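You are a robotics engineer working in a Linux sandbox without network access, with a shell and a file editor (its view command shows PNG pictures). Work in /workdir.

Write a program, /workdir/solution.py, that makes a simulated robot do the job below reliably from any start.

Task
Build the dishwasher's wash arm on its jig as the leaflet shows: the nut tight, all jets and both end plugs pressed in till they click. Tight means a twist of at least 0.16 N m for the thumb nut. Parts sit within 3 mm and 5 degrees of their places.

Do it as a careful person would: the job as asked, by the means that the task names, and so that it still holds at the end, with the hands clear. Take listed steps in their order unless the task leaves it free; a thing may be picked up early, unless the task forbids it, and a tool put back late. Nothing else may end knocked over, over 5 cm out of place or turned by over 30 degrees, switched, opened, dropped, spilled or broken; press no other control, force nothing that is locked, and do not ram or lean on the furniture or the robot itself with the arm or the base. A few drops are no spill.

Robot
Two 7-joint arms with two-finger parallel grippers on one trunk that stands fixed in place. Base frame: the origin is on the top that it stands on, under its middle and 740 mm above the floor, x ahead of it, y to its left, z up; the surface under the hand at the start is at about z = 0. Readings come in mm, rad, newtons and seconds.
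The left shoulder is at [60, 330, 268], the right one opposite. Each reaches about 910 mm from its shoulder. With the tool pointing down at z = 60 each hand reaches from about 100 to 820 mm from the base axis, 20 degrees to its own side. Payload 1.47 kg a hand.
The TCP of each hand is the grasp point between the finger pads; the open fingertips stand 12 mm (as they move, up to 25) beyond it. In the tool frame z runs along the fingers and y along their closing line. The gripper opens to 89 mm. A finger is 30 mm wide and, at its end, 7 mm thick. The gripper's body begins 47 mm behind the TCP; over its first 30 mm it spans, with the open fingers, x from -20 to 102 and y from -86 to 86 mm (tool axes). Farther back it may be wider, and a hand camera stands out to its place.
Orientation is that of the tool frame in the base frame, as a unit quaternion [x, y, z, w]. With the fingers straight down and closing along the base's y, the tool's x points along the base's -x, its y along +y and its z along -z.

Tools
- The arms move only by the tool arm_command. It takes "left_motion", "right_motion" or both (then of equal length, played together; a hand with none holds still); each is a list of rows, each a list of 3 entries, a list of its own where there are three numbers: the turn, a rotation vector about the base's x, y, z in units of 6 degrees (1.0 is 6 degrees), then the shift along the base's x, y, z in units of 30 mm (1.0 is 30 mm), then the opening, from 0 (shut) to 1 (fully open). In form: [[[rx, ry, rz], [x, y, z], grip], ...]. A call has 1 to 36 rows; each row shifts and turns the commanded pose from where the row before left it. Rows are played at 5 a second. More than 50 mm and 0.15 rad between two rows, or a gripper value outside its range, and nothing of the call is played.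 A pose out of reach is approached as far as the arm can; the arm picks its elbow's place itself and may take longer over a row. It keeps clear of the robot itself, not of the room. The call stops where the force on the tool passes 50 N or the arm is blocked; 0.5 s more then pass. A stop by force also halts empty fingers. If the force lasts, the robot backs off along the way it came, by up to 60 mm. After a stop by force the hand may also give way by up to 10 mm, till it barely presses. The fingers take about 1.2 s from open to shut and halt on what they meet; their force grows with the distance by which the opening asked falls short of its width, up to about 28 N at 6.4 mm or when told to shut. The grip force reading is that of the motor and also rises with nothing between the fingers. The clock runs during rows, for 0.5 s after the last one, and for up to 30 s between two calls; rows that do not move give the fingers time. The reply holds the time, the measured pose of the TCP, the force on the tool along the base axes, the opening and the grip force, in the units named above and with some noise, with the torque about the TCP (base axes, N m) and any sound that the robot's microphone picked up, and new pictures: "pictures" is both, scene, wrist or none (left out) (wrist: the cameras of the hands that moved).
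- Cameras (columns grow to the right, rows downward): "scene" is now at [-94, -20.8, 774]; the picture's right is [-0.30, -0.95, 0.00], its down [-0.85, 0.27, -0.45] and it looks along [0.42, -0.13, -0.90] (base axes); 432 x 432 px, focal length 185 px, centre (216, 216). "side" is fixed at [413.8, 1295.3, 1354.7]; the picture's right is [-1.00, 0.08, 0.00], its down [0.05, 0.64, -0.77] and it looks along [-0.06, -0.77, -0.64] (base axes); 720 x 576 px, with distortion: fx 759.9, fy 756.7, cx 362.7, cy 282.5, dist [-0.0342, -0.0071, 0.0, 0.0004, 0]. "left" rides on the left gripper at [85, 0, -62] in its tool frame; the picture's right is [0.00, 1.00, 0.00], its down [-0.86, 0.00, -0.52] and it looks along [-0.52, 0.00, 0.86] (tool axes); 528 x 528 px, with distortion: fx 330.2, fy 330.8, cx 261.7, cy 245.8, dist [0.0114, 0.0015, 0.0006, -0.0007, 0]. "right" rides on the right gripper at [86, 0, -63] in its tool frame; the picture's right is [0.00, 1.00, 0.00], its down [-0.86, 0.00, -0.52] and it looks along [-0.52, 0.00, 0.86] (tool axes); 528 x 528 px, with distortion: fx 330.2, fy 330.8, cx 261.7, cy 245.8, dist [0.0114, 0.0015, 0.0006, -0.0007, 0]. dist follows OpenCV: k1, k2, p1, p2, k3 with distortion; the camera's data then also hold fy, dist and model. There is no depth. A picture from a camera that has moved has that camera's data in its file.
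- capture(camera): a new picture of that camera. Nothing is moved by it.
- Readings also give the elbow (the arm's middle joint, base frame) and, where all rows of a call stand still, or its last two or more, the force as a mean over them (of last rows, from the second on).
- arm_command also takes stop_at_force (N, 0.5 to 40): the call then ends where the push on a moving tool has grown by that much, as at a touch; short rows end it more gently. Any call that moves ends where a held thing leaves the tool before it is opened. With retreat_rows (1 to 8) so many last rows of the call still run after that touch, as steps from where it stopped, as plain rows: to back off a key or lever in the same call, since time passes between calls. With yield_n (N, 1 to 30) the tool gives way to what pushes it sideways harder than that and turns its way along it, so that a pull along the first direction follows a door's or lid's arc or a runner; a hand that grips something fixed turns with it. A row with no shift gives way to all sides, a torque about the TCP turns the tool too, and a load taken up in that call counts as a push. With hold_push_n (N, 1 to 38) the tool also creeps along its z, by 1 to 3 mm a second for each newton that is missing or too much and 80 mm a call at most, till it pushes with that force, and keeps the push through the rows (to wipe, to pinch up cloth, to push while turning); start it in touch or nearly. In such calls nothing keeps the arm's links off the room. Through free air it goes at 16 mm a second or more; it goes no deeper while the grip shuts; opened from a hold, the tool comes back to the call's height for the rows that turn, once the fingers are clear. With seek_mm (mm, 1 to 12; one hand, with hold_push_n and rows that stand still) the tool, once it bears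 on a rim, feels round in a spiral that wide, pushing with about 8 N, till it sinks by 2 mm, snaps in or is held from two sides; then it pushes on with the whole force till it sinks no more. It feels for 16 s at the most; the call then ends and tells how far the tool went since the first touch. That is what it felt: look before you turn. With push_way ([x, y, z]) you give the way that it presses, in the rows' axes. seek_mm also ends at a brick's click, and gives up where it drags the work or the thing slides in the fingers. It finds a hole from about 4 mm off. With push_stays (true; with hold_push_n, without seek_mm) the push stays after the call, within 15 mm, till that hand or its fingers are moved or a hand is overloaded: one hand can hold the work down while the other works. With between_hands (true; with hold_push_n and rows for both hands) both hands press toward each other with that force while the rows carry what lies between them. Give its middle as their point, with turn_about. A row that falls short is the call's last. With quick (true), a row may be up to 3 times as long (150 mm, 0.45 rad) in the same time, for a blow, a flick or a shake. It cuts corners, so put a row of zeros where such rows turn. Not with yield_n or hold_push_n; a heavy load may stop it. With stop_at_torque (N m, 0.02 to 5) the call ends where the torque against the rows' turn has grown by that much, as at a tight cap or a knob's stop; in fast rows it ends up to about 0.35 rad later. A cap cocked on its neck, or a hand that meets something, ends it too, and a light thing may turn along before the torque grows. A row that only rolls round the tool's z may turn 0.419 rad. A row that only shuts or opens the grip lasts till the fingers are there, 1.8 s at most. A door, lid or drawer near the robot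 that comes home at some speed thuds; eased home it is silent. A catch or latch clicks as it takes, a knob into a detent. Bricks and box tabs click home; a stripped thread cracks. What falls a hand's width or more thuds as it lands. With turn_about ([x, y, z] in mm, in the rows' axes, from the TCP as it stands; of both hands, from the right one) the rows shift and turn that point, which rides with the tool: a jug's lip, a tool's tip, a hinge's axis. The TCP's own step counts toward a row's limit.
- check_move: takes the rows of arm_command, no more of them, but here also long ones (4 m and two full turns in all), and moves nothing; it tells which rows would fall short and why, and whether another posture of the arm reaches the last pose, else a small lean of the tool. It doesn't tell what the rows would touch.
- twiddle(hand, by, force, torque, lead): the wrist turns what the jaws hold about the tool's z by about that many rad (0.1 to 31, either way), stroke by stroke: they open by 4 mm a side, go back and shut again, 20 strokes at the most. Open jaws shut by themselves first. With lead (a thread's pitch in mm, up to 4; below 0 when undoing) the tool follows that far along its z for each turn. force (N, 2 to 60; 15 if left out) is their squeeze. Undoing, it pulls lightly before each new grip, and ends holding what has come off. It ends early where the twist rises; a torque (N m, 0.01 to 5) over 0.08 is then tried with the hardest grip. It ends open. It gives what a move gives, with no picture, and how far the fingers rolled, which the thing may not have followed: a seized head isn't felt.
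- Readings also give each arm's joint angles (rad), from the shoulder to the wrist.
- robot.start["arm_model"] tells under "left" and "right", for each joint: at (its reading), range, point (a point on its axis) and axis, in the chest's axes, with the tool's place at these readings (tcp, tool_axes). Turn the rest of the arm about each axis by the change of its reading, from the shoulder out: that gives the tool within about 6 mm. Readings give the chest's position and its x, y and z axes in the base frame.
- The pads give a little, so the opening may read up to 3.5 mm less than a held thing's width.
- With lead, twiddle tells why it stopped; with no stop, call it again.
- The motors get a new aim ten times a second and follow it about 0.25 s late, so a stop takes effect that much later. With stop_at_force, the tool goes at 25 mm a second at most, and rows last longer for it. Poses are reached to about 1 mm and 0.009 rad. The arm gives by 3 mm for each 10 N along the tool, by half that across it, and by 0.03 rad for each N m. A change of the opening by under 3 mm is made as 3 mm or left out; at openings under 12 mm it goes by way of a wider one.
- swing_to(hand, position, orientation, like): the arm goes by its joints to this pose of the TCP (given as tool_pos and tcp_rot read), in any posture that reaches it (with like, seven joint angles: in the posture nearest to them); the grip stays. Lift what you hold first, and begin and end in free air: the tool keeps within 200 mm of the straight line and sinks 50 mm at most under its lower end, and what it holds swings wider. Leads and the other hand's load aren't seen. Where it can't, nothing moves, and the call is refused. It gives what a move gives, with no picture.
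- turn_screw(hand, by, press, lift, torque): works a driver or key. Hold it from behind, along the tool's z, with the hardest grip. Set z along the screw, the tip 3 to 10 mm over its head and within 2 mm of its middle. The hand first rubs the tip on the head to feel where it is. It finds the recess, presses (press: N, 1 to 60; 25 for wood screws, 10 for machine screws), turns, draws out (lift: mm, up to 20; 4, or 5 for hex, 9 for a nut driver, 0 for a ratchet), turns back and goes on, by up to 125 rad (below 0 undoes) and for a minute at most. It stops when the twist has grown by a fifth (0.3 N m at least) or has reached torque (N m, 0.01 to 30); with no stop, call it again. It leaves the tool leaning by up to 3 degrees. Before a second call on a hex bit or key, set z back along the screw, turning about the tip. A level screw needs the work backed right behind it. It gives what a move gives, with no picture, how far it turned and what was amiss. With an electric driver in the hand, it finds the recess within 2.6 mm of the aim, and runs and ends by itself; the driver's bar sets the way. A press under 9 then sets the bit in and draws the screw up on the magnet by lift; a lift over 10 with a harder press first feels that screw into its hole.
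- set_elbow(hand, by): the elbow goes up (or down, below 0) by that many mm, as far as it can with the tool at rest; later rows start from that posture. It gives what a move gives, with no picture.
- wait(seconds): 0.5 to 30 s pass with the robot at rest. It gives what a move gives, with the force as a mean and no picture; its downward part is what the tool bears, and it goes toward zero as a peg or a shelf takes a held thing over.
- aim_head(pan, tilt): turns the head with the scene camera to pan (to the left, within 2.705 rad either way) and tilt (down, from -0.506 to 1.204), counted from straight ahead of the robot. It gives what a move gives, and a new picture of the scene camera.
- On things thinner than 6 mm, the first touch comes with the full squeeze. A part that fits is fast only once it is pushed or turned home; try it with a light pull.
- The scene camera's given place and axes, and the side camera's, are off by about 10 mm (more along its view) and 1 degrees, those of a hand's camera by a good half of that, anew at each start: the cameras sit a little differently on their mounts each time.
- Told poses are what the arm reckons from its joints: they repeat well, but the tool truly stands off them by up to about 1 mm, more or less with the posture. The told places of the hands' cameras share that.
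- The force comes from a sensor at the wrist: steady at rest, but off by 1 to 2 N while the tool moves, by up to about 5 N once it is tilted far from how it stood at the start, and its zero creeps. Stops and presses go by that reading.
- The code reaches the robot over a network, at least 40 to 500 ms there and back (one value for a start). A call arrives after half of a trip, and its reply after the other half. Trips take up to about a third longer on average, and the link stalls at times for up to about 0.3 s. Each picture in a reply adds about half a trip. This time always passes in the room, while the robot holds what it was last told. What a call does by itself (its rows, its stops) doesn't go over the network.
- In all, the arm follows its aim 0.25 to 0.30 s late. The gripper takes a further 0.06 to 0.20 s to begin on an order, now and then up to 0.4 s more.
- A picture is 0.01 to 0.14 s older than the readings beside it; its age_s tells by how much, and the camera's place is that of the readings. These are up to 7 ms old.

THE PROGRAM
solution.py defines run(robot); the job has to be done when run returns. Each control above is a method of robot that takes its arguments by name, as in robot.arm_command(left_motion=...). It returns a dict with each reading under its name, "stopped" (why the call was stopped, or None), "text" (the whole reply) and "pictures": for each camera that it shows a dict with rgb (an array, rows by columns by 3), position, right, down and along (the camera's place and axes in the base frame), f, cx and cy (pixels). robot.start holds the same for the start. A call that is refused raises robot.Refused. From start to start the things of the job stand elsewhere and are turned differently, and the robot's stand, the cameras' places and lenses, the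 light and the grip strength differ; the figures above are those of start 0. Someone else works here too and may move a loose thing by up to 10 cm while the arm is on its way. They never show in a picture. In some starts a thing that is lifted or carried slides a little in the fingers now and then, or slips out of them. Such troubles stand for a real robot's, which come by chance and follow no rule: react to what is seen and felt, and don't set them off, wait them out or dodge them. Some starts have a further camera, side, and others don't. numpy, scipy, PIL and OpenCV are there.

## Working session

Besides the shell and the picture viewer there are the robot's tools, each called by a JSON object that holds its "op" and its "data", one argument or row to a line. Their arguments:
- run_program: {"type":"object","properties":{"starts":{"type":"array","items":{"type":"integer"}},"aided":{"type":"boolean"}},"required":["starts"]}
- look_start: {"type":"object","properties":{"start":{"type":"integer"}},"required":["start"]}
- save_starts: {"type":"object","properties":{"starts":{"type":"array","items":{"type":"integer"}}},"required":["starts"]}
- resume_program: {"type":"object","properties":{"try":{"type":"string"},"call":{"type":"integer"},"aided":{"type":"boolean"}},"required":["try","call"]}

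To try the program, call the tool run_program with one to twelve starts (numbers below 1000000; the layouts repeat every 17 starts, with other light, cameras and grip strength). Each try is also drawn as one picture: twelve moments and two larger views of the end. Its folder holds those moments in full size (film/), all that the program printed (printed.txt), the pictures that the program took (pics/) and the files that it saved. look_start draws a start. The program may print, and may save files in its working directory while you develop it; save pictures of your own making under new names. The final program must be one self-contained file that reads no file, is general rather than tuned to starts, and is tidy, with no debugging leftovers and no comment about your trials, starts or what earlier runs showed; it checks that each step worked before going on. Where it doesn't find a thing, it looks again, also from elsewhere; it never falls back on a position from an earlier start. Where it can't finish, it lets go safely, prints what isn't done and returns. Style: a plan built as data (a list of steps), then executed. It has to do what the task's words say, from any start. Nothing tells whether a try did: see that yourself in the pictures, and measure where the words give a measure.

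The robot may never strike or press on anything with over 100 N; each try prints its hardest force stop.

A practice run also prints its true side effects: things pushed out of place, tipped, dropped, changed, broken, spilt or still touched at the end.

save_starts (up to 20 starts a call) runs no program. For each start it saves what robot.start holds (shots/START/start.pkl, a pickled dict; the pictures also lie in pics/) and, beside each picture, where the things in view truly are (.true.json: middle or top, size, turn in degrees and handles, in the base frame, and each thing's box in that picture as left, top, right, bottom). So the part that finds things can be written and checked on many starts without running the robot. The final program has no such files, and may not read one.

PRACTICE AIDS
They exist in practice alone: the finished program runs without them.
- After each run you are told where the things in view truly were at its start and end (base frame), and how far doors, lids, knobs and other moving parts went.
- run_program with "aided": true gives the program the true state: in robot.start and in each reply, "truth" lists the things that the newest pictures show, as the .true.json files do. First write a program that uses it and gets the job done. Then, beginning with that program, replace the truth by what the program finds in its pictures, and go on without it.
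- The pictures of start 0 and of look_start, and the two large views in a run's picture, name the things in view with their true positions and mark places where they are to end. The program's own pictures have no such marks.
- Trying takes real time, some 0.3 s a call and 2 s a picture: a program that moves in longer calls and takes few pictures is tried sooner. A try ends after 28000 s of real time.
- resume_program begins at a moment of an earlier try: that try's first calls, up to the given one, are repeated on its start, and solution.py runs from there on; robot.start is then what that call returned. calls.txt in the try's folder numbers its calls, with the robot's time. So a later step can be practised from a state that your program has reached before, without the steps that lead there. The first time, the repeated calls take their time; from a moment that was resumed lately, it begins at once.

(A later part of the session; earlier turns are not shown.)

{"op": "run_program", "data": {
  "starts": [1,3,6,8,9,12,13,15],
  "aided": true
}}

```text
start 1: the program ran to its end; ended at 29 s after 20 calls; force stops 0; side effects: none; picture: runs/008_start1/film.png
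truly, at the start (base frame, mm): wash arm middle [214.0, -205.0, 12.0], turned -74.0 degrees; bearing ring middle [288.0, 26.0, 5.0], turned -147.0 degrees; bearing ring middle [105.0, 27.0, 5.0], turned -138.0 degrees; blue jet middle [299.0, -468.0, 19.0], turned -90.0 degrees; blue jet middle [343.0, -512.0, 19.0], turned -90.0 degrees; blue jet middle [387.0, -468.0, 19.0], turned -90.0 degrees; blue jet middle [387.0, -512.0, 19.0], turned -90.0 degrees; blue jet middle [431.0, -468.0, 19.0], turned -90.0 degrees; blue jet middle [299.0, -512.0, 19.0], turned -90.0 degrees; orange jet middle [343.0, -468.0, 19.0], turned -90.0 degrees; orange jet middle [431.0, -512.0, 19.0], turned -90.0 degrees; end plug middle [439.0, 21.0, 10.0], turned -114.0 degrees; end plug middle [470.0, 100.0, 10.0], turned -95.0 degrees; thumb nut middle [463.0, -62.0, 9.0], turned 79.0 degrees; wash arm leaflet middle [614.0, -91.0, 133.0], turned -87.0 degrees
truly, at the end (base frame, mm): wash arm middle [214.0, -205.0, 12.0], turned -74.0 degrees; bearing ring middle [288.0, 26.0, 5.0], turned -147.0 degrees; bearing ring middle [105.0, 27.0, 5.0], turned -138.0 degrees; blue jet middle [299.0, -468.0, 19.0], turned -90.0 degrees; blue jet middle [343.0, -512.0, 19.0], turned -90.0 degrees; blue jet middle [387.0, -468.0, 19.0], turned -90.0 degrees; blue jet middle [387.0, -512.0, 19.0], turned -90.0 degrees; blue jet middle [431.0, -468.0, 19.0], turned -90.0 degrees; blue jet middle [299.0, -512.0, 19.0], turned -90.0 degrees; orange jet middle [343.0, -468.0, 19.0], turned -90.0 degrees; orange jet middle [431.0, -512.0, 19.0], turned -90.0 degrees; end plug middle [439.0, 21.0, 10.0], turned -114.0 degrees; end plug middle [470.0, 100.0, 10.0], turned -95.0 degrees; thumb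 nut middle [463.0, -62.0, 9.0], turned 79.0 degrees; wash arm leaflet middle [614.0, -91.0, 133.0], turned -87.0 degrees
3.3 r  aim[ 330. -500.  280.] err[ 0.2  0.1 -0.4] F[0.0, 0.1, 0.2] T[-0.01, 0.01, 0.0] w88.8 g0.1
4.5 l  aim[318.1 -36.2 382.4] err[0. 0. 0.] F[0.0, 0.1, -0.1] T[-0.02, 0.0, 0.0] w88.8 g0.1
6.7 l  aim[410. 100. 300.] err[ 0.2 -0.1  0.3] F[0.0, -0.4, -0.5] T[0.04, 0.04, -0.01] w88.8 g0.0
[0.644, -0.014, -0.136, 1.824, 0.124, 1.562, -2.649]
9.3 l  aim[220.  20. 300.] err[ 0.  -0.2 -0.3] F[0.1, -0.6, -0.7] T[0.07, 0.06, -0.03] w88.8 g0.1
[0.805, -0.278, 0.089, 2.114, 0.291, 1.534, -2.295]
11.9 l  aim[ 250. -190.  280.] err[ 0.2 -0.3  0. ] F[0.1, -0.5, -0.5] T[0.06, 0.05, -0.01] w88.8 g0.0
[0.916, 0.408, 0.225, 1.375, 0.225, 1.524, -2.037]
14.1 l  aim[ 350. -200.  290.] err[ 0.5 -0.2  0. ] F[0.0, 0.1, 0.0] T[-0.03, 0.01, 0.0] w88.8 g0.1
[0.997, 0.469, 0.101, 1.236, -0.042, 1.438, -2.046]
16.3 l  aim[ 223.46 -225.54  171.56] err[36.64  7.24 33.34] F[0.2, -0.1, 0.3] T[-0.01, 0.04, 0.0] w88.8 g0.1
[1.187, 0.415, 0.07, 1.557, -0.094, 1.189, -1.295]
20.0 l  aim[ 253.14 -155.17  188.97] err[36.76  6.27 33.63] F[0.1, -0.8, -0.3] T[0.06, 0.04, 0.0] w88.8 g0.0
[1.075, -0.065, 0.045, 2.342, 0.113, 0.356, -0.41]
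23.5 l  aim[ 277.58 -185.    172.05] err[36.12  6.9  33.05] F[0.1, 0.2, 0.3] T[-0.03, 0.04, -0.01] w88.8 g0.0
[1.161, 0.295, 0.016, 1.756, -0.227, 1.035, 1.066]
26.8 l  aim[ 279.13 -143.42  176.  ] err[36.47  6.72 33.  ] F[0.2, -0.1, 0.1] T[0.01, 0.05, 0.0] w88.8 g0.0
[1.159, 0.246, -0.094, 1.782, 0.014, 1.143, 2.061]
28.8 r  aim[ 330. -500.  200.] err[ 0.  -0.2  0.4] F[-0.1, 0.0, 0.1] T[0.0, -0.02, 0.01] w88.8 g0.0

start 3: the program ran to its end; ended at 24 s after 20 calls; force stops 0; side effects: none; picture: runs/008_start3/film.png
truly, at the start (base frame, mm): wash arm middle [185.0, -208.0, 12.0], turned -92.0 degrees; bearing ring middle [384.0, -34.0, 5.0], turned -64.0 degrees; bearing ring middle [195.0, 75.0, 5.0], turned -50.0 degrees; blue jet middle [249.0, -468.0, 19.0], turned -90.0 degrees; blue jet middle [293.0, -512.0, 19.0], turned -90.0 degrees; blue jet middle [337.0, -468.0, 19.0], turned -90.0 degrees; blue jet middle [337.0, -512.0, 19.0], turned -90.0 degrees; blue jet middle [381.0, -468.0, 19.0], turned -90.0 degrees; blue jet middle [249.0, -512.0, 19.0], turned -90.0 degrees; orange jet middle [293.0, -468.0, 19.0], turned -90.0 degrees; orange jet middle [381.0, -512.0, 19.0], turned -90.0 degrees; end plug middle [273.0, -52.0, 10.0], turned -88.0 degrees; end plug middle [346.0, 171.0, 10.0], turned -48.0 degrees; thumb nut middle [481.0, 129.0, 9.0], turned -20.0 degrees; wash arm leaflet middle [545.0, -186.0, 133.0], turned -87.0 degrees; pan support middle [345.0, 300.0, 31.0], turned -70.0 degrees
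truly, at the end (base frame, mm): wash arm middle [185.0, -208.0, 12.0], turned -92.0 degrees; bearing ring middle [384.0, -34.0, 5.0], turned -64.0 degrees; bearing ring middle [195.0, 75.0, 5.0], turned -50.0 degrees; blue jet middle [249.0, -468.0, 19.0], turned -90.0 degrees; blue jet middle [293.0, -512.0, 19.0], turned -90.0 degrees; blue jet middle [337.0, -468.0, 19.0], turned -90.0 degrees; blue jet middle [337.0, -512.0, 19.0], turned -90.0 degrees; blue jet middle [381.0, -468.0, 19.0], turned -90.0 degrees; blue jet middle [249.0, -512.0, 19.0], turned -90.0 degrees; orange jet middle [293.0, -468.0, 19.0], turned -90.0 degrees; orange jet middle [381.0, -512.0, 19.0], turned -90.0 degrees; end plug middle [273.0, -52.0, 10.0], turned -88.0 degrees; end plug middle [346.0, 171.0, 10.0], turned -48.0 degrees; thumb nut middle [481.0, 129.0, 9.0], turned -20.0 degrees; wash arm leaflet middle [545.0, -186.0, 133.0], turned -87.0 degrees
3.2 r  aim[ 330. -500.  280.] err[0.7 1.  0.2] F[-0.1, 0.1, -0.1] T[-0.01, -0.02, 0.0] w88.7 g0.1
4.3 l  aim[521.  -2. 300.] err[-0.5 -0.1  0.1] F[0.0, 0.3, -0.1] T[-0.05, 0.0, 0.0] w88.7 g0.0
6.1 l  aim[410. 100. 300.] err[-0.4  0.2 -0.5] F[-0.3, -0.5, -0.2] T[0.07, -0.03, -0.03] w88.7 g0.1
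[0.122, -0.016, 0.384, 1.826, 0.127, 1.562, -2.655]
8.2 l  aim[220.  20. 300.] err[ 0.  -0.1  0.1] F[0.0, -0.5, -0.5] T[0.07, 0.02, -0.03] w88.7 g0.0
[0.302, -0.323, 0.518, 2.101, 0.396, 1.587, -2.41]
10.3 l  aim[ 250. -190.  280.] err[-0.1  0.1  0. ] F[0.1, -0.1, -0.3] T[0.01, 0.03, -0.02] w88.7 g0.1
[0.579, 0.48, 0.695, 1.379, 0.026, 1.506, -1.911]
12.0 l  aim[ 350. -200.  290.] err[-0.1  0.4  0.2] F[-0.4, 0.5, 0.1] T[-0.07, -0.06, 0.0] w88.7 g0.0
[0.667, 0.522, 0.592, 1.239, -0.283, 1.459, -1.916]
13.6 l  aim[ 194.46 -228.54  171.56] err[63.84 11.94 48.54] F[-0.7, 0.3, -0.5] T[-0.04, -0.11, 0.0] w88.7 g0.0
[0.81, 0.442, 0.546, 1.543, -0.298, 1.241, -1.264]
16.7 l  aim[ 224.14 -158.17  188.97] err[63.96 11.47 48.63] F[-0.3, 1.0, 0.1] T[-0.12, -0.03, -0.01] w88.7 g0.0
[0.585, -0.119, 0.538, 2.339, 0.239, 0.386, -0.607]
19.8 l  aim[ 248.58 -188.    172.05] err[63.32 11.4  48.15] F[-0.2, 0.5, -0.2] T[-0.08, -0.03, -0.02] w88.7 g0.1
[0.648, 0.33, 0.618, 1.73, -0.438, 1.121, 1.101]
22.7 l  aim[ 250.13 -146.42  176.  ] err[63.97 10.92 48.  ] F[-0.4, -0.2, -0.2] T[0.02, -0.06, -0.01] w88.7 g0.1
[0.66, 0.257, 0.468, 1.754, -0.138, 1.196, 2.07]
24.2 r  aim[ 330. -500.  200.] err[0.3 0.6 0.2] F[0.6, -0.6, -0.6] T[0.07, 0.08, -0.02] w88.7 g0.0

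start 6: the program ran to its end; ended at 25 s after 20 calls; force stops 0; side effects: none; picture: runs/008_start6/film.png
truly, at the start (base frame, mm): wash arm middle [284.0, -246.0, 12.0], turned -94.0 degrees; bearing ring middle [236.0, 88.0, 5.0], turned 103.0 degrees; bearing ring middle [181.0, -190.0, 5.0], turned -8.0 degrees; blue jet middle [299.0, -518.0, 19.0], turned -90.0 degrees; blue jet middle [343.0, -562.0, 19.0], turned -90.0 degrees; blue jet middle [387.0, -518.0, 19.0], turned -90.0 degrees; blue jet middle [387.0, -562.0, 19.0], turned -90.0 degrees; blue jet middle [431.0, -518.0, 19.0], turned -90.0 degrees; blue jet middle [299.0, -562.0, 19.0], turned -90.0 degrees; orange jet middle [343.0, -518.0, 19.0], turned -90.0 degrees; orange jet middle [431.0, -562.0, 19.0], turned -90.0 degrees; end plug middle [391.0, -53.0, 10.0], turned -105.0 degrees; end plug middle [473.0, -39.0, 10.0], turned -79.0 degrees; thumb nut middle [464.0, -180.0, 9.0], turned 62.0 degrees; wash arm leaflet middle [616.0, -276.0, 133.0], turned -87.0 degrees; pan support middle [395.0, 250.0, 31.0], turned -70.0 degrees
truly, at the end (base frame, mm): wash arm middle [284.0, -246.0, 12.0], turned -94.0 degrees; bearing ring middle [236.0, 88.0, 5.0], turned 103.0 degrees; bearing ring middle [181.0, -190.0, 5.0], turned -8.0 degrees; blue jet middle [299.0, -518.0, 19.0], turned -90.0 degrees; blue jet middle [343.0, -562.0, 19.0], turned -90.0 degrees; blue jet middle [387.0, -518.0, 19.0], turned -90.0 degrees; blue jet middle [387.0, -562.0, 19.0], turned -90.0 degrees; blue jet middle [431.0, -518.0, 19.0], turned -90.0 degrees; blue jet middle [299.0, -562.0, 19.0], turned -90.0 degrees; orange jet middle [343.0, -518.0, 19.0], turned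 -90.0 degrees; orange jet middle [431.0, -562.0, 19.0], turned -90.0 degrees; end plug middle [391.0, -53.0, 10.0], turned -105.0 degrees; end plug middle [473.0, -39.0, 10.0], turned -79.0 degrees; thumb nut middle [464.0, -180.0, 9.0], turned 62.0 degrees; wash arm leaflet middle [616.0, -276.0, 133.0], turned -87.0 degrees
3.2 r  aim[ 330. -500.  280.] err[0.8 0.1 0. ] F[0.2, 0.1, 0.3] T[-0.02, 0.03, 0.0] w88.8 g0.1
4.2 l  aim[463.   -7.5 356.3] err[0.1 0.  0. ] F[-0.1, 0.1, 0.1] T[-0.02, -0.02, 0.0] w88.8 g0.1
5.8 l  aim[410. 100. 300.] err[-0.5 -0.1 -0.1] F[0.0, 0.2, 0.2] T[-0.06, 0.0, -0.01] w88.8 g0.0
[0.414, -0.017, 0.094, 1.827, 0.126, 1.559, -2.651]
8.0 l  aim[220.  20. 300.] err[-0.3  0.1 -0.4] F[-0.4, 0.6, -0.3] T[-0.11, -0.04, 0.0] w88.8 g0.0
[0.581, -0.291, 0.281, 2.112, 0.337, 1.552, -2.347]
10.1 l  aim[ 250. -190.  280.] err[-0.2 -0.1 -0.3] F[-0.3, 0.2, 0.3] T[-0.06, -0.04, -0.02] w88.8 g0.1
[0.759, 0.424, 0.436, 1.384, 0.145, 1.506, -1.988]
11.8 l  aim[ 350. -200.  290.] err[-0.4  0.2  0. ] F[-0.1, 0.2, -0.4] T[-0.03, -0.02, 0.0] w88.8 g0.0
[0.822, 0.485, 0.358, 1.239, -0.164, 1.445, -1.979]
14.2 l  aim[ 293.46 -266.54  171.56] err[-0.36 -0.26 -0.16] F[-0.4, 0.4, 0.0] T[-0.04, -0.06, 0.0] w88.8 g0.1
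[1.08, 0.689, 0.223, 1.234, -0.23, 1.276, -1.028]
17.3 l  aim[ 323.14 -196.17  188.97] err[-0.04  0.37  0.23] F[-0.7, 0.2, -0.3] T[-0.04, -0.07, 0.08] w88.8 g0.1
[1.0, 0.173, 0.103, 2.147, 0.124, 0.339, -0.232]
20.4 l  aim[ 347.58 -226.    172.05] err[-0.88 -0.8  -0.05] F[-0.2, 0.1, -0.1] T[0.0, -0.03, 0.01] w88.8 g0.1
[1.274, 0.527, -0.162, 1.517, -0.094, 1.033, 1.182]
23.4 l  aim[ 349.13 -184.42  176.  ] err[ 0.37 -0.68 -0.9 ] F[0.1, 0.5, -0.2] T[-0.07, 0.01, 0.0] w88.8 g0.0
[1.344, 0.473, -0.351, 1.593, 0.173, 1.107, 2.176]
24.9 r  aim[ 330. -500.  200.] err[0.  0.7 0.5] F[0.0, 0.2, -0.1] T[-0.03, -0.01, -0.02] w88.8 g0.0

start 8: the program ran to its end; ended at 27 s after 20 calls; force stops 0; side effects: none; picture: runs/008_start8/film.png
truly, at the start (base frame, mm): wash arm middle [232.0, -283.0, 12.0], turned -103.0 degrees; bearing ring middle [336.0, 124.0, 5.0], turned 146.0 degrees; bearing ring middle [106.0, -50.0, 5.0], turned 63.0 degrees; blue jet middle [299.0, -518.0, 19.0], turned -90.0 degrees; blue jet middle [343.0, -562.0, 19.0], turned -90.0 degrees; blue jet middle [387.0, -518.0, 19.0], turned -90.0 degrees; blue jet middle [387.0, -562.0, 19.0], turned -90.0 degrees; blue jet middle [431.0, -518.0, 19.0], turned -90.0 degrees; blue jet middle [299.0, -562.0, 19.0], turned -90.0 degrees; orange jet middle [343.0, -518.0, 19.0], turned -90.0 degrees; orange jet middle [431.0, -562.0, 19.0], turned -90.0 degrees; end plug middle [443.0, 28.0, 10.0], turned -96.0 degrees; end plug middle [552.0, 94.0, 10.0], turned -79.0 degrees; thumb nut middle [453.0, -120.0, 9.0], turned 103.0 degrees; pan support middle [395.0, 250.0, 31.0], turned -70.0 degrees; wash arm leaflet middle [608.0, -297.0, 133.0], turned -87.0 degrees
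truly, at the end (base frame, mm): wash arm middle [232.0, -283.0, 12.0], turned -103.0 degrees; bearing ring middle [336.0, 124.0, 5.0], turned 146.0 degrees; bearing ring middle [106.0, -50.0, 5.0], turned 63.0 degrees; blue jet middle [299.0, -518.0, 19.0], turned -90.0 degrees; blue jet middle [343.0, -562.0, 19.0], turned -90.0 degrees; blue jet middle [387.0, -518.0, 19.0], turned -90.0 degrees; blue jet middle [387.0, -562.0, 19.0], turned -90.0 degrees; blue jet middle [431.0, -518.0, 19.0], turned -90.0 degrees; blue jet middle [299.0, -562.0, 19.0], turned -90.0 degrees; orange jet middle [343.0, -518.0, 19.0], turned -90.0 degrees; orange jet middle [431.0, -562.0, 19.0], turned -90.0 degrees; end plug middle [443.0, 28.0, 10.0], turned -96.0 degrees; end plug middle [552.0, 94.0, 10.0], turned -79.0 degrees; thumb nut middle [453.0, -120.0, 9.0], turned 103.0 degrees; wash arm leaflet middle [608.0, -297.0, 133.0], turned -87.0 degrees
3.2 r  aim[ 330. -500.  280.] err[0.  0.4 0. ] F[0.0, -0.1, -0.2] T[0.01, 0.0, 0.01] w88.8 g0.1
4.3 l  aim[390.  -34.6 300. ] err[-0.2  0.2  0.2] F[0.1, 0.1, -0.1] T[-0.02, 0.01, 0.0] w88.8 g0.1
6.2 l  aim[410. 100. 300.] err[-0.4 -0.3  0.3] F[0.0, 0.2, 0.2] T[-0.03, 0.0, 0.01] w88.8 g0.0
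[0.576, -0.017, -0.068, 1.827, 0.126, 1.559, -2.651]
8.4 l  aim[220.  20. 300.] err[ 0.2  0.  -0.1] F[0.1, 0.0, 0.1] T[-0.01, 0.02, 0.01] w88.8 g0.0
[0.738, -0.283, 0.147, 2.115, 0.304, 1.538, -2.314]
10.7 l  aim[ 250. -190.  280.] err[ 0.1 -0.5  0.1] F[0.0, 0.1, 0.1] T[-0.02, 0.02, 0.01] w88.8 g0.2
[0.869, 0.408, 0.288, 1.381, 0.201, 1.515, -2.025]
12.6 l  aim[ 350. -200.  290.] err[-0.3 -0.3  0.3] F[-0.2, 0.2, -0.1] T[-0.03, -0.03, 0.0] w88.8 g0.1
[0.951, 0.466, 0.171, 1.246, -0.079, 1.433, -2.026]
15.0 l  aim[ 241.46 -303.54  171.56] err[-0.46  0.04  0.54] F[-0.1, 0.2, 0.1] T[-0.02, -0.01, 0.0] w88.8 g0.0
[1.278, 0.782, 0.075, 1.061, -0.134, 1.349, -0.993]
18.3 l  aim[ 271.14 -233.17  188.97] err[ 0.16 -0.73  0.23] F[0.1, 0.3, 0.0] T[-0.06, 0.02, -0.01] w88.8 g0.0
[1.307, 0.213, -0.096, 2.093, 0.07, 0.347, -0.063]
21.6 l  aim[ 295.58 -263.    172.05] err[-0.58 -1.2  -0.35] F[0.0, 0.2, 0.1] T[-0.04, -0.01, 0.0] w88.8 g0.0
[1.517, 0.611, -0.368, 1.417, 0.049, 1.086, 1.196]
24.6 l  aim[ 297.13 -221.42  176.  ] err[-0.13 -0.78 -0.5 ] F[0.0, 0.3, 0.0] T[-0.05, 0.0, 0.0] w88.8 g0.1
[1.599, 0.55, -0.56, 1.531, 0.307, 1.152, 2.204]
26.3 r  aim[ 330. -500.  200.] err[-0.3  1.1 -0.5] F[0.3, -0.1, -0.1] T[0.01, 0.04, -0.01] w88.8 g0.1

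start 9: the program ran to its end; ended at 25 s after 20 calls; force stops 0; side effects: none; picture: runs/008_start9/film.png
truly, at the start (base frame, mm): wash arm middle [268.0, -238.0, 12.0], turned -81.0 degrees; bearing ring middle [416.0, 47.0, 5.0], turned -102.0 degrees; bearing ring middle [240.0, 2.0, 5.0], turned 35.0 degrees; blue jet middle [299.0, -468.0, 19.0], turned -90.0 degrees; blue jet middle [343.0, -512.0, 19.0], turned -90.0 degrees; blue jet middle [387.0, -468.0, 19.0], turned -90.0 degrees; blue jet middle [387.0, -512.0, 19.0], turned -90.0 degrees; blue jet middle [431.0, -468.0, 19.0], turned -90.0 degrees; blue jet middle [299.0, -512.0, 19.0], turned -90.0 degrees; orange jet middle [343.0, -468.0, 19.0], turned -90.0 degrees; orange jet middle [431.0, -512.0, 19.0], turned -90.0 degrees; end plug middle [400.0, -20.0, 10.0], turned -104.0 degrees; end plug middle [420.0, 160.0, 10.0], turned -25.0 degrees; thumb nut middle [649.0, 71.0, 9.0], turned -114.0 degrees; wash arm leaflet middle [581.0, -251.0, 133.0], turned -92.0 degrees
truly, at the end (base frame, mm): wash arm middle [268.0, -238.0, 12.0], turned -81.0 degrees; bearing ring middle [416.0, 47.0, 5.0], turned -102.0 degrees; bearing ring middle [240.0, 2.0, 5.0], turned 35.0 degrees; blue jet middle [299.0, -468.0, 19.0], turned -90.0 degrees; blue jet middle [343.0, -512.0, 19.0], turned -90.0 degrees; blue jet middle [387.0, -468.0, 19.0], turned -90.0 degrees; blue jet middle [387.0, -512.0, 19.0], turned -90.0 degrees; blue jet middle [431.0, -468.0, 19.0], turned -90.0 degrees; blue jet middle [299.0, -512.0, 19.0], turned -90.0 degrees; orange jet middle [343.0, -468.0, 19.0], turned -90.0 degrees; orange jet middle [431.0, -512.0, 19.0], turned -90.0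 degrees; end plug middle [400.0, -20.0, 10.0], turned -104.0 degrees; end plug middle [420.0, 160.0, 10.0], turned -25.0 degrees; thumb nut middle [649.0, 71.0, 9.0], turned -114.0 degrees; wash arm leaflet middle [581.0, -251.0, 133.0], turned -92.0 degrees
3.2 r  aim[ 330. -500.  280.] err[ 0.7  0.  -0.1] F[0.4, 0.1, 0.2] T[-0.03, 0.06, 0.0] w88.8 g0.1
4.2 l  aim[462.  -23.8 356.1] err[ 0.  -0.1 -0.1] F[-0.1, 0.0, 0.0] T[0.0, -0.01, 0.0] w88.8 g0.0
6.0 l  aim[410. 100. 300.] err[ 0.2 -0.2 -0.1] F[0.3, 1.0, -0.3] T[-0.16, 0.05, 0.03] w88.8 g0.0
[0.417, -0.012, 0.089, 1.82, 0.129, 1.566, -2.653]
8.1 l  aim[220.  20. 300.] err[-0.4  0.   0.1] F[-0.1, 1.4, -0.6] T[-0.2, 0.01, 0.07] w88.8 g0.0
[0.586, -0.29, 0.278, 2.11, 0.335, 1.555, -2.344]
10.2 l  aim[ 250. -190.  280.] err[-0.6 -0.3  0. ] F[0.2, 1.6, -0.8] T[-0.23, 0.07, 0.08] w88.8 g0.0
[0.763, 0.428, 0.431, 1.379, 0.147, 1.511, -1.988]
11.9 l  aim[ 350. -200.  290.] err[-0.3  0.2  0.3] F[-0.1, 0.3, -0.1] T[-0.05, -0.01, 0.0] w88.8 g0.0
[0.824, 0.482, 0.353, 1.244, -0.159, 1.442, -1.981]
14.2 l  aim[ 277.46 -258.54  171.56] err[-0.16  0.04  0.34] F[0.3, -0.6, 0.0] T[0.1, 0.05, 0.01] w88.8 g0.0
[1.112, 0.628, 0.19, 1.33, -0.201, 1.236, -1.019]
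17.3 l  aim[ 307.14 -188.17  188.97] err[-0.04 -0.33  0.03] F[0.1, 1.0, 1.2] T[-0.05, 0.04, -0.03] w88.8 g0.1
[1.009, 0.133, 0.115, 2.201, 0.099, 0.321, -0.19]
20.4 l  aim[ 331.58 -218.    172.05] err[-0.28 -0.5  -0.25] F[0.0, -0.8, 0.1] T[0.12, 0.01, 0.02] w88.8 g0.1
[1.281, 0.476, -0.145, 1.593, -0.112, 1.009, 1.211]
23.3 l  aim[ 333.13 -176.42  176.  ] err[-0.13 -0.88 -0.7 ] F[0.1, 0.1, 0.0] T[-0.01, 0.02, 0.0] w88.8 g0.1
[1.319, 0.414, -0.288, 1.667, 0.126, 1.08, 2.217]
24.8 r  aim[ 330. -500.  200.] err[ 0.2 -0.3 -0.2] F[0.3, 0.0, 0.2] T[0.01, 0.06, -0.02] w88.8 g0.0

start 12: the program ran to its end; ended at 30 s after 21 calls; force stops 0; side effects: none; picture: runs/008_start12/film.png
truly, at the start (base frame, mm): wash arm middle [246.0, -266.0, 12.0], turned 101.0 degrees; bearing ring middle [73.0, -106.0, 5.0], turned 88.0 degrees; bearing ring middle [436.0, 1.0, 5.0], turned 66.0 degrees; blue jet middle [299.0, -518.0, 19.0], turned -90.0 degrees; blue jet middle [343.0, -562.0, 19.0], turned -90.0 degrees; blue jet middle [387.0, -518.0, 19.0], turned -90.0 degrees; blue jet middle [387.0, -562.0, 19.0], turned -90.0 degrees; blue jet middle [431.0, -518.0, 19.0], turned -90.0 degrees; blue jet middle [299.0, -562.0, 19.0], turned -90.0 degrees; orange jet middle [343.0, -518.0, 19.0], turned -90.0 degrees; orange jet middle [431.0, -562.0, 19.0], turned -90.0 degrees; end plug middle [363.0, -42.0, 10.0], turned -123.0 degrees; end plug middle [460.0, 86.0, 10.0], turned -86.0 degrees; thumb nut middle [451.0, -122.0, 9.0], turned -125.0 degrees; wash arm leaflet middle [604.0, -248.0, 133.0], turned -86.0 degrees; pan support middle [395.0, 250.0, 31.0], turned -70.0 degrees
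truly, at the end (base frame, mm): wash arm middle [246.0, -266.0, 12.0], turned 101.0 degrees; bearing ring middle [73.0, -106.0, 5.0], turned 88.0 degrees; bearing ring middle [436.0, 1.0, 5.0], turned 66.0 degrees; blue jet middle [299.0, -518.0, 19.0], turned -90.0 degrees; blue jet middle [343.0, -562.0, 19.0], turned -90.0 degrees; blue jet middle [387.0, -518.0, 19.0], turned -90.0 degrees; blue jet middle [387.0, -562.0, 19.0], turned -90.0 degrees; blue jet middle [431.0, -518.0, 19.0], turned -90.0 degrees; blue jet middle [299.0, -562.0, 19.0], turned -90.0 degrees; orange jet middle [343.0, -518.0, 19.0], turned -90.0 degrees; orange jet middle [431.0, -562.0, 19.0], turned -90.0 degrees; end plug middle [363.0, -42.0, 10.0], turned -123.0 degrees; end plug middle [460.0, 86.0, 10.0], turned -86.0 degrees; thumb nut middle [451.0, -122.0, 9.0], turned -125.0 degrees; wash arm leaflet middle [604.0, -248.0, 133.0], turned -86.0 degrees
1.1 r  aim[ 383.8 -414.7  300. ] err[ 0.1  0.4 -0.4] F[-0.1, 0.0, -0.1] T[-0.01, -0.02, 0.0] w89.0 g0.1
4.4 r  aim[ 330. -500.  280.] err[ 0.   0.1 -0.3] F[0.0, 0.1, 0.2] T[0.0, 0.0, 0.0] w89.0 g0.0
5.6 l  aim[455.2 -83.2 300. ] err[-0.2 -0.2  0. ] F[0.0, 0.1, -0.2] T[-0.02, 0.0, 0.0] w89.0 g0.0
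7.7 l  aim[410. 100. 300.] err[-0.4 -0.2 -0.1] F[0.0, 0.1, 0.0] T[-0.03, -0.01, 0.0] w89.0 g0.0
[0.532, -0.012, -0.023, 1.824, 0.126, 1.564, -2.648]
10.2 l  aim[220.  20. 300.] err[-0.2  0.  -0.1] F[-0.1, 0.3, 0.3] T[-0.05, -0.03, 0.01] w89.0 g0.0
[0.695, -0.281, 0.183, 2.112, 0.316, 1.546, -2.323]
12.7 l  aim[ 250. -190.  280.] err[ 0.2 -0.5 -0.5] F[0.0, 0.4, 0.1] T[-0.07, -0.01, 0.02] w89.0 g0.1
[0.84, 0.417, 0.328, 1.375, 0.188, 1.517, -2.016]
14.8 l  aim[ 350. -200.  290.] err[-0.3  0.2 -0.1] F[0.1, 0.0, 0.0] T[0.0, 0.02, 0.0] w89.0 g0.0
[0.925, 0.471, 0.208, 1.241, -0.094, 1.438, -2.019]
17.4 l  aim[ 255.46 -286.54  171.56] err[ 0.24 -0.46  0.94] F[0.1, 0.1, -0.2] T[-0.01, 0.01, 0.0] w89.0 g0.1
[1.222, 0.717, 0.108, 1.173, -0.152, 1.3, -1.007]
20.9 l  aim[ 285.14 -216.17  188.97] err[ 0.06 -0.43 -0.27] F[1.0, -0.5, -0.2] T[0.05, 0.1, -0.09] w89.0 g0.0
[1.22, 0.182, -0.042, 2.135, 0.086, 0.339, -0.115]
24.3 l  aim[ 309.58 -246.    172.05] err[-0.98 -0.2  -0.25] F[0.2, 0.0, -0.2] T[0.01, 0.02, 0.0] w89.0 g0.1
[1.456, 0.557, -0.312, 1.494, 0.003, 1.051, 1.189]
27.7 l  aim[ 311.13 -204.42  176.  ] err[-0.53 -0.28 -0.8 ] F[-0.1, 0.0, 0.0] T[0.0, -0.02, 0.0] w89.0 g0.0
[1.503, 0.489, -0.461, 1.593, 0.239, 1.115, 2.203]
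29.5 r  aim[ 330. -500.  200.] err[-0.1  1.  -0.4] F[-0.2, 0.2, -0.2] T[-0.03, -0.02, 0.01] w89.0 g0.1

start 13: the program ran to its end; ended at 32 s after 20 calls; force stops 0; side effects: none; picture: runs/008_start13/film.png
truly, at the start (base frame, mm): wash arm middle [230.0, -235.0, 12.0], turned -95.0 degrees; bearing ring middle [115.0, -83.0, 5.0], turned -78.0 degrees; bearing ring middle [484.0, 146.0, 5.0], turned 172.0 degrees; blue jet middle [249.0, -468.0, 19.0], turned -90.0 degrees; blue jet middle [293.0, -512.0, 19.0], turned -90.0 degrees; blue jet middle [337.0, -468.0, 19.0], turned -90.0 degrees; blue jet middle [337.0, -512.0, 19.0], turned -90.0 degrees; blue jet middle [381.0, -468.0, 19.0], turned -90.0 degrees; blue jet middle [249.0, -512.0, 19.0], turned -90.0 degrees; orange jet middle [293.0, -468.0, 19.0], turned -90.0 degrees; orange jet middle [381.0, -512.0, 19.0], turned -90.0 degrees; end plug middle [499.0, -30.0, 10.0], turned -104.0 degrees; end plug middle [444.0, 32.0, 10.0], turned -98.0 degrees; thumb nut middle [292.0, 54.0, 9.0], turned 67.0 degrees; wash arm leaflet middle [567.0, -296.0, 133.0], turned -92.0 degrees; pan support middle [345.0, 300.0, 31.0], turned -70.0 degrees
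truly, at the end (base frame, mm): wash arm middle [230.0, -235.0, 12.0], turned -95.0 degrees; bearing ring middle [115.0, -83.0, 5.0], turned -78.0 degrees; bearing ring middle [484.0, 146.0, 5.0], turned 172.0 degrees; blue jet middle [249.0, -468.0, 19.0], turned -90.0 degrees; blue jet middle [293.0, -512.0, 19.0], turned -90.0 degrees; blue jet middle [337.0, -468.0, 19.0], turned -90.0 degrees; blue jet middle [337.0, -512.0, 19.0], turned -90.0 degrees; blue jet middle [381.0, -468.0, 19.0], turned -90.0 degrees; blue jet middle [249.0, -512.0, 19.0], turned -90.0 degrees; orange jet middle [293.0, -468.0, 19.0], turned -90.0 degrees; orange jet middle [381.0, -512.0, 19.0], turned -90.0 degrees; end plug middle [499.0, -30.0, 10.0], turned -104.0 degrees; end plug middle [444.0, 32.0, 10.0], turned -98.0 degrees; thumb nut middle [292.0, 54.0, 9.0], turned 67.0 degrees; wash arm leaflet middle [567.0, -296.0, 133.0], turned -92.0 degrees
3.4 r  aim[ 330. -500.  280.] err[-0.3  0.5  0.1] F[-0.2, 0.4, 0.6] T[-0.05, -0.03, 0.0] w88.8 g0.0
4.9 l  aim[461.8 -32.  300. ] err[-0.1 -0.5 -0.4] F[-0.1, -0.2, 0.0] T[0.03, 0.0, 0.0] w88.8 g0.1
7.0 l  aim[410. 100. 300.] err[-0.7 -0.9  0.6] F[0.0, 0.2, -0.2] T[0.0, 0.01, 0.0] w88.8 g0.1
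[0.492, -0.016, 0.016, 1.824, 0.127, 1.562, -2.651]
9.8 l  aim[220.  20. 300.] err[-0.9 -0.3 -0.3] F[0.0, 0.2, -0.3] T[-0.02, 0.01, 0.0] w88.8 g0.1
[0.658, -0.288, 0.218, 2.114, 0.323, 1.545, -2.33]
12.6 l  aim[ 250. -190.  280.] err[-0.5 -0.3 -0.5] F[0.0, 0.1, -0.4] T[-0.01, 0.02, 0.01] w88.8 g0.2
[0.812, 0.417, 0.365, 1.384, 0.175, 1.51, -2.005]
15.0 l  aim[ 350. -200.  290.] err[-0.2 -0.3 -0.4] F[0.0, 0.1, 0.1] T[-0.02, 0.0, 0.0] w88.8 g0.1
[0.902, 0.473, 0.239, 1.244, -0.108, 1.435, -2.009]
18.1 l  aim[ 239.46 -255.54  171.56] err[-0.06  0.04 -0.06] F[-0.1, 0.0, 0.0] T[0.0, -0.02, 0.0] w88.8 g0.1
[1.185, 0.572, 0.157, 1.412, -0.171, 1.21, -0.972]
21.8 l  aim[ 269.14 -185.17  188.97] err[-0.14 -0.73 -0.07] F[-0.4, -0.6, -0.1] T[0.09, -0.06, 0.04] w88.8 g0.0
[1.11, 0.079, 0.075, 2.271, 0.04, 0.302, -0.075]
25.5 l  aim[ 293.58 -215.    172.05] err[-0.38 -1.2  -0.15] F[-0.2, 0.0, 0.0] T[0.01, -0.03, 0.0] w88.8 g0.1
[1.333, 0.419, -0.131, 1.679, -0.136, 0.988, 1.285]
29.1 l  aim[ 295.13 -173.42  176.  ] err[-0.43 -1.18  0.  ] F[-0.2, 0.0, 0.1] T[0.01, -0.04, -0.01] w88.8 g0.0
[1.365, 0.346, -0.262, 1.759, 0.099, 1.052, 2.29]
31.3 r  aim[ 330. -500.  200.] err[-0.9  0.6  0.5] F[-0.3, 0.1, 0.0] T[-0.01, -0.04, 0.02] w88.8 g0.0

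start 15: the program ran to its end; ended at 28 s after 20 calls; force stops 0; side effects: none; picture: runs/008_start15/film.png
truly, at the start (base frame, mm): wash arm middle [293.0, -286.0, 12.0], turned -91.0 degrees; bearing ring middle [278.0, 25.0, 5.0], turned 158.0 degrees; bearing ring middle [183.0, -164.0, 5.0], turned 33.0 degrees; blue jet middle [299.0, -518.0, 19.0], turned -90.0 degrees; blue jet middle [343.0, -562.0, 19.0], turned -90.0 degrees; blue jet middle [387.0, -518.0, 19.0], turned -90.0 degrees; blue jet middle [387.0, -562.0, 19.0], turned -90.0 degrees; blue jet middle [431.0, -518.0, 19.0], turned -90.0 degrees; blue jet middle [299.0, -562.0, 19.0], turned -90.0 degrees; orange jet middle [343.0, -518.0, 19.0], turned -90.0 degrees; orange jet middle [431.0, -562.0, 19.0], turned -90.0 degrees; end plug middle [381.0, -75.0, 10.0], turned -94.0 degrees; end plug middle [481.0, 66.0, 10.0], turned -64.0 degrees; thumb nut middle [284.0, 118.0, 9.0], turned -151.0 degrees; wash arm leaflet middle [604.0, -187.0, 133.0], turned -91.0 degrees
truly, at the end (base frame, mm): wash arm middle [293.0, -286.0, 12.0], turned -91.0 degrees; bearing ring middle [278.0, 25.0, 5.0], turned 158.0 degrees; bearing ring middle [183.0, -164.0, 5.0], turned 33.0 degrees; blue jet middle [299.0, -518.0, 19.0], turned -90.0 degrees; blue jet middle [343.0, -562.0, 19.0], turned -90.0 degrees; blue jet middle [387.0, -518.0, 19.0], turned -90.0 degrees; blue jet middle [387.0, -562.0, 19.0], turned -90.0 degrees; blue jet middle [431.0, -518.0, 19.0], turned -90.0 degrees; blue jet middle [299.0, -562.0, 19.0], turned -90.0 degrees; orange jet middle [343.0, -518.0, 19.0], turned -90.0 degrees; orange jet middle [431.0, -562.0, 19.0], turned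 -90.0 degrees; end plug middle [381.0, -75.0, 10.0], turned -94.0 degrees; end plug middle [481.0, 66.0, 10.0], turned -64.0 degrees; thumb nut middle [284.0, 118.0, 9.0], turned -151.0 degrees; wash arm leaflet middle [604.0, -187.0, 133.0], turned -91.0 degrees
3.2 r  aim[ 330. -500.  280.] err[ 0.7  1.1 -0.8] F[0.5, 0.1, 0.2] T[-0.01, 0.07, -0.01] w88.8 g0.0
4.3 l  aim[318.1 -41.5 366.2] err[0. 0. 0.] F[0.1, 0.1, -0.1] T[-0.01, 0.01, 0.0] w88.8 g0.0
6.5 l  aim[410. 100. 300.] err[-0.3  0.2  0.4] F[0.1, 0.5, -0.3] T[-0.08, 0.02, 0.01] w88.8 g0.0
[0.648, -0.016, -0.138, 1.826, 0.122, 1.56, -2.644]
8.8 l  aim[220.  20. 300.] err[-0.3  0.4 -0.2] F[-0.4, 0.3, -0.2] T[-0.05, -0.05, 0.0] w88.8 g0.1
[0.806, -0.279, 0.086, 2.115, 0.293, 1.536, -2.3]
11.2 l  aim[ 250. -190.  280.] err[0.2 0.3 0.1] F[-0.3, 0.3, 0.0] T[-0.06, -0.05, 0.0] w88.8 g0.1
[0.918, 0.405, 0.222, 1.379, 0.229, 1.522, -2.042]
13.4 l  aim[ 350. -200.  290.] err[-0.3 -0.1  0.6] F[-0.1, -0.2, 0.2] T[0.03, -0.01, 0.0] w88.8 g0.1
[1.005, 0.466, 0.093, 1.239, -0.044, 1.438, -2.047]
15.9 l  aim[ 302.46 -306.54  171.56] err[-0.76  0.04 -0.56] F[-0.2, -0.7, -0.1] T[0.1, -0.02, 0.01] w88.8 g0.1
[1.243, 0.908, -0.014, 0.848, -0.068, 1.424, -1.114]
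19.3 l  aim[ 332.14 -236.17  188.97] err[ 0.26 -0.13  0.13] F[-0.2, -1.0, 1.0] T[0.19, -0.02, 0.06] w88.8 g0.0
[1.272, 0.295, -0.159, 1.979, 0.239, 0.389, -0.291]
22.7 l  aim[ 356.58 -266.    172.05] err[-0.48 -0.8   0.15] F[0.2, -0.8, 0.1] T[0.12, 0.03, 0.03] w88.8 g0.0
[1.478, 0.735, -0.489, 1.257, 0.182, 1.14, 1.045]
25.9 l  aim[ 358.13 -224.42  176.  ] err[-0.43 -0.88 -0.4 ] F[0.1, -0.2, 0.2] T[0.03, 0.02, 0.0] w88.8 g0.1
[1.538, 0.693, -0.67, 1.356, 0.436, 1.236, 2.059]
27.7 r  aim[ 330. -500.  200.] err[-0.2  0.4 -0.3] F[-0.3, 0.3, 0.2] T[-0.03, -0.04, 0.02] w88.8 g0.0
```

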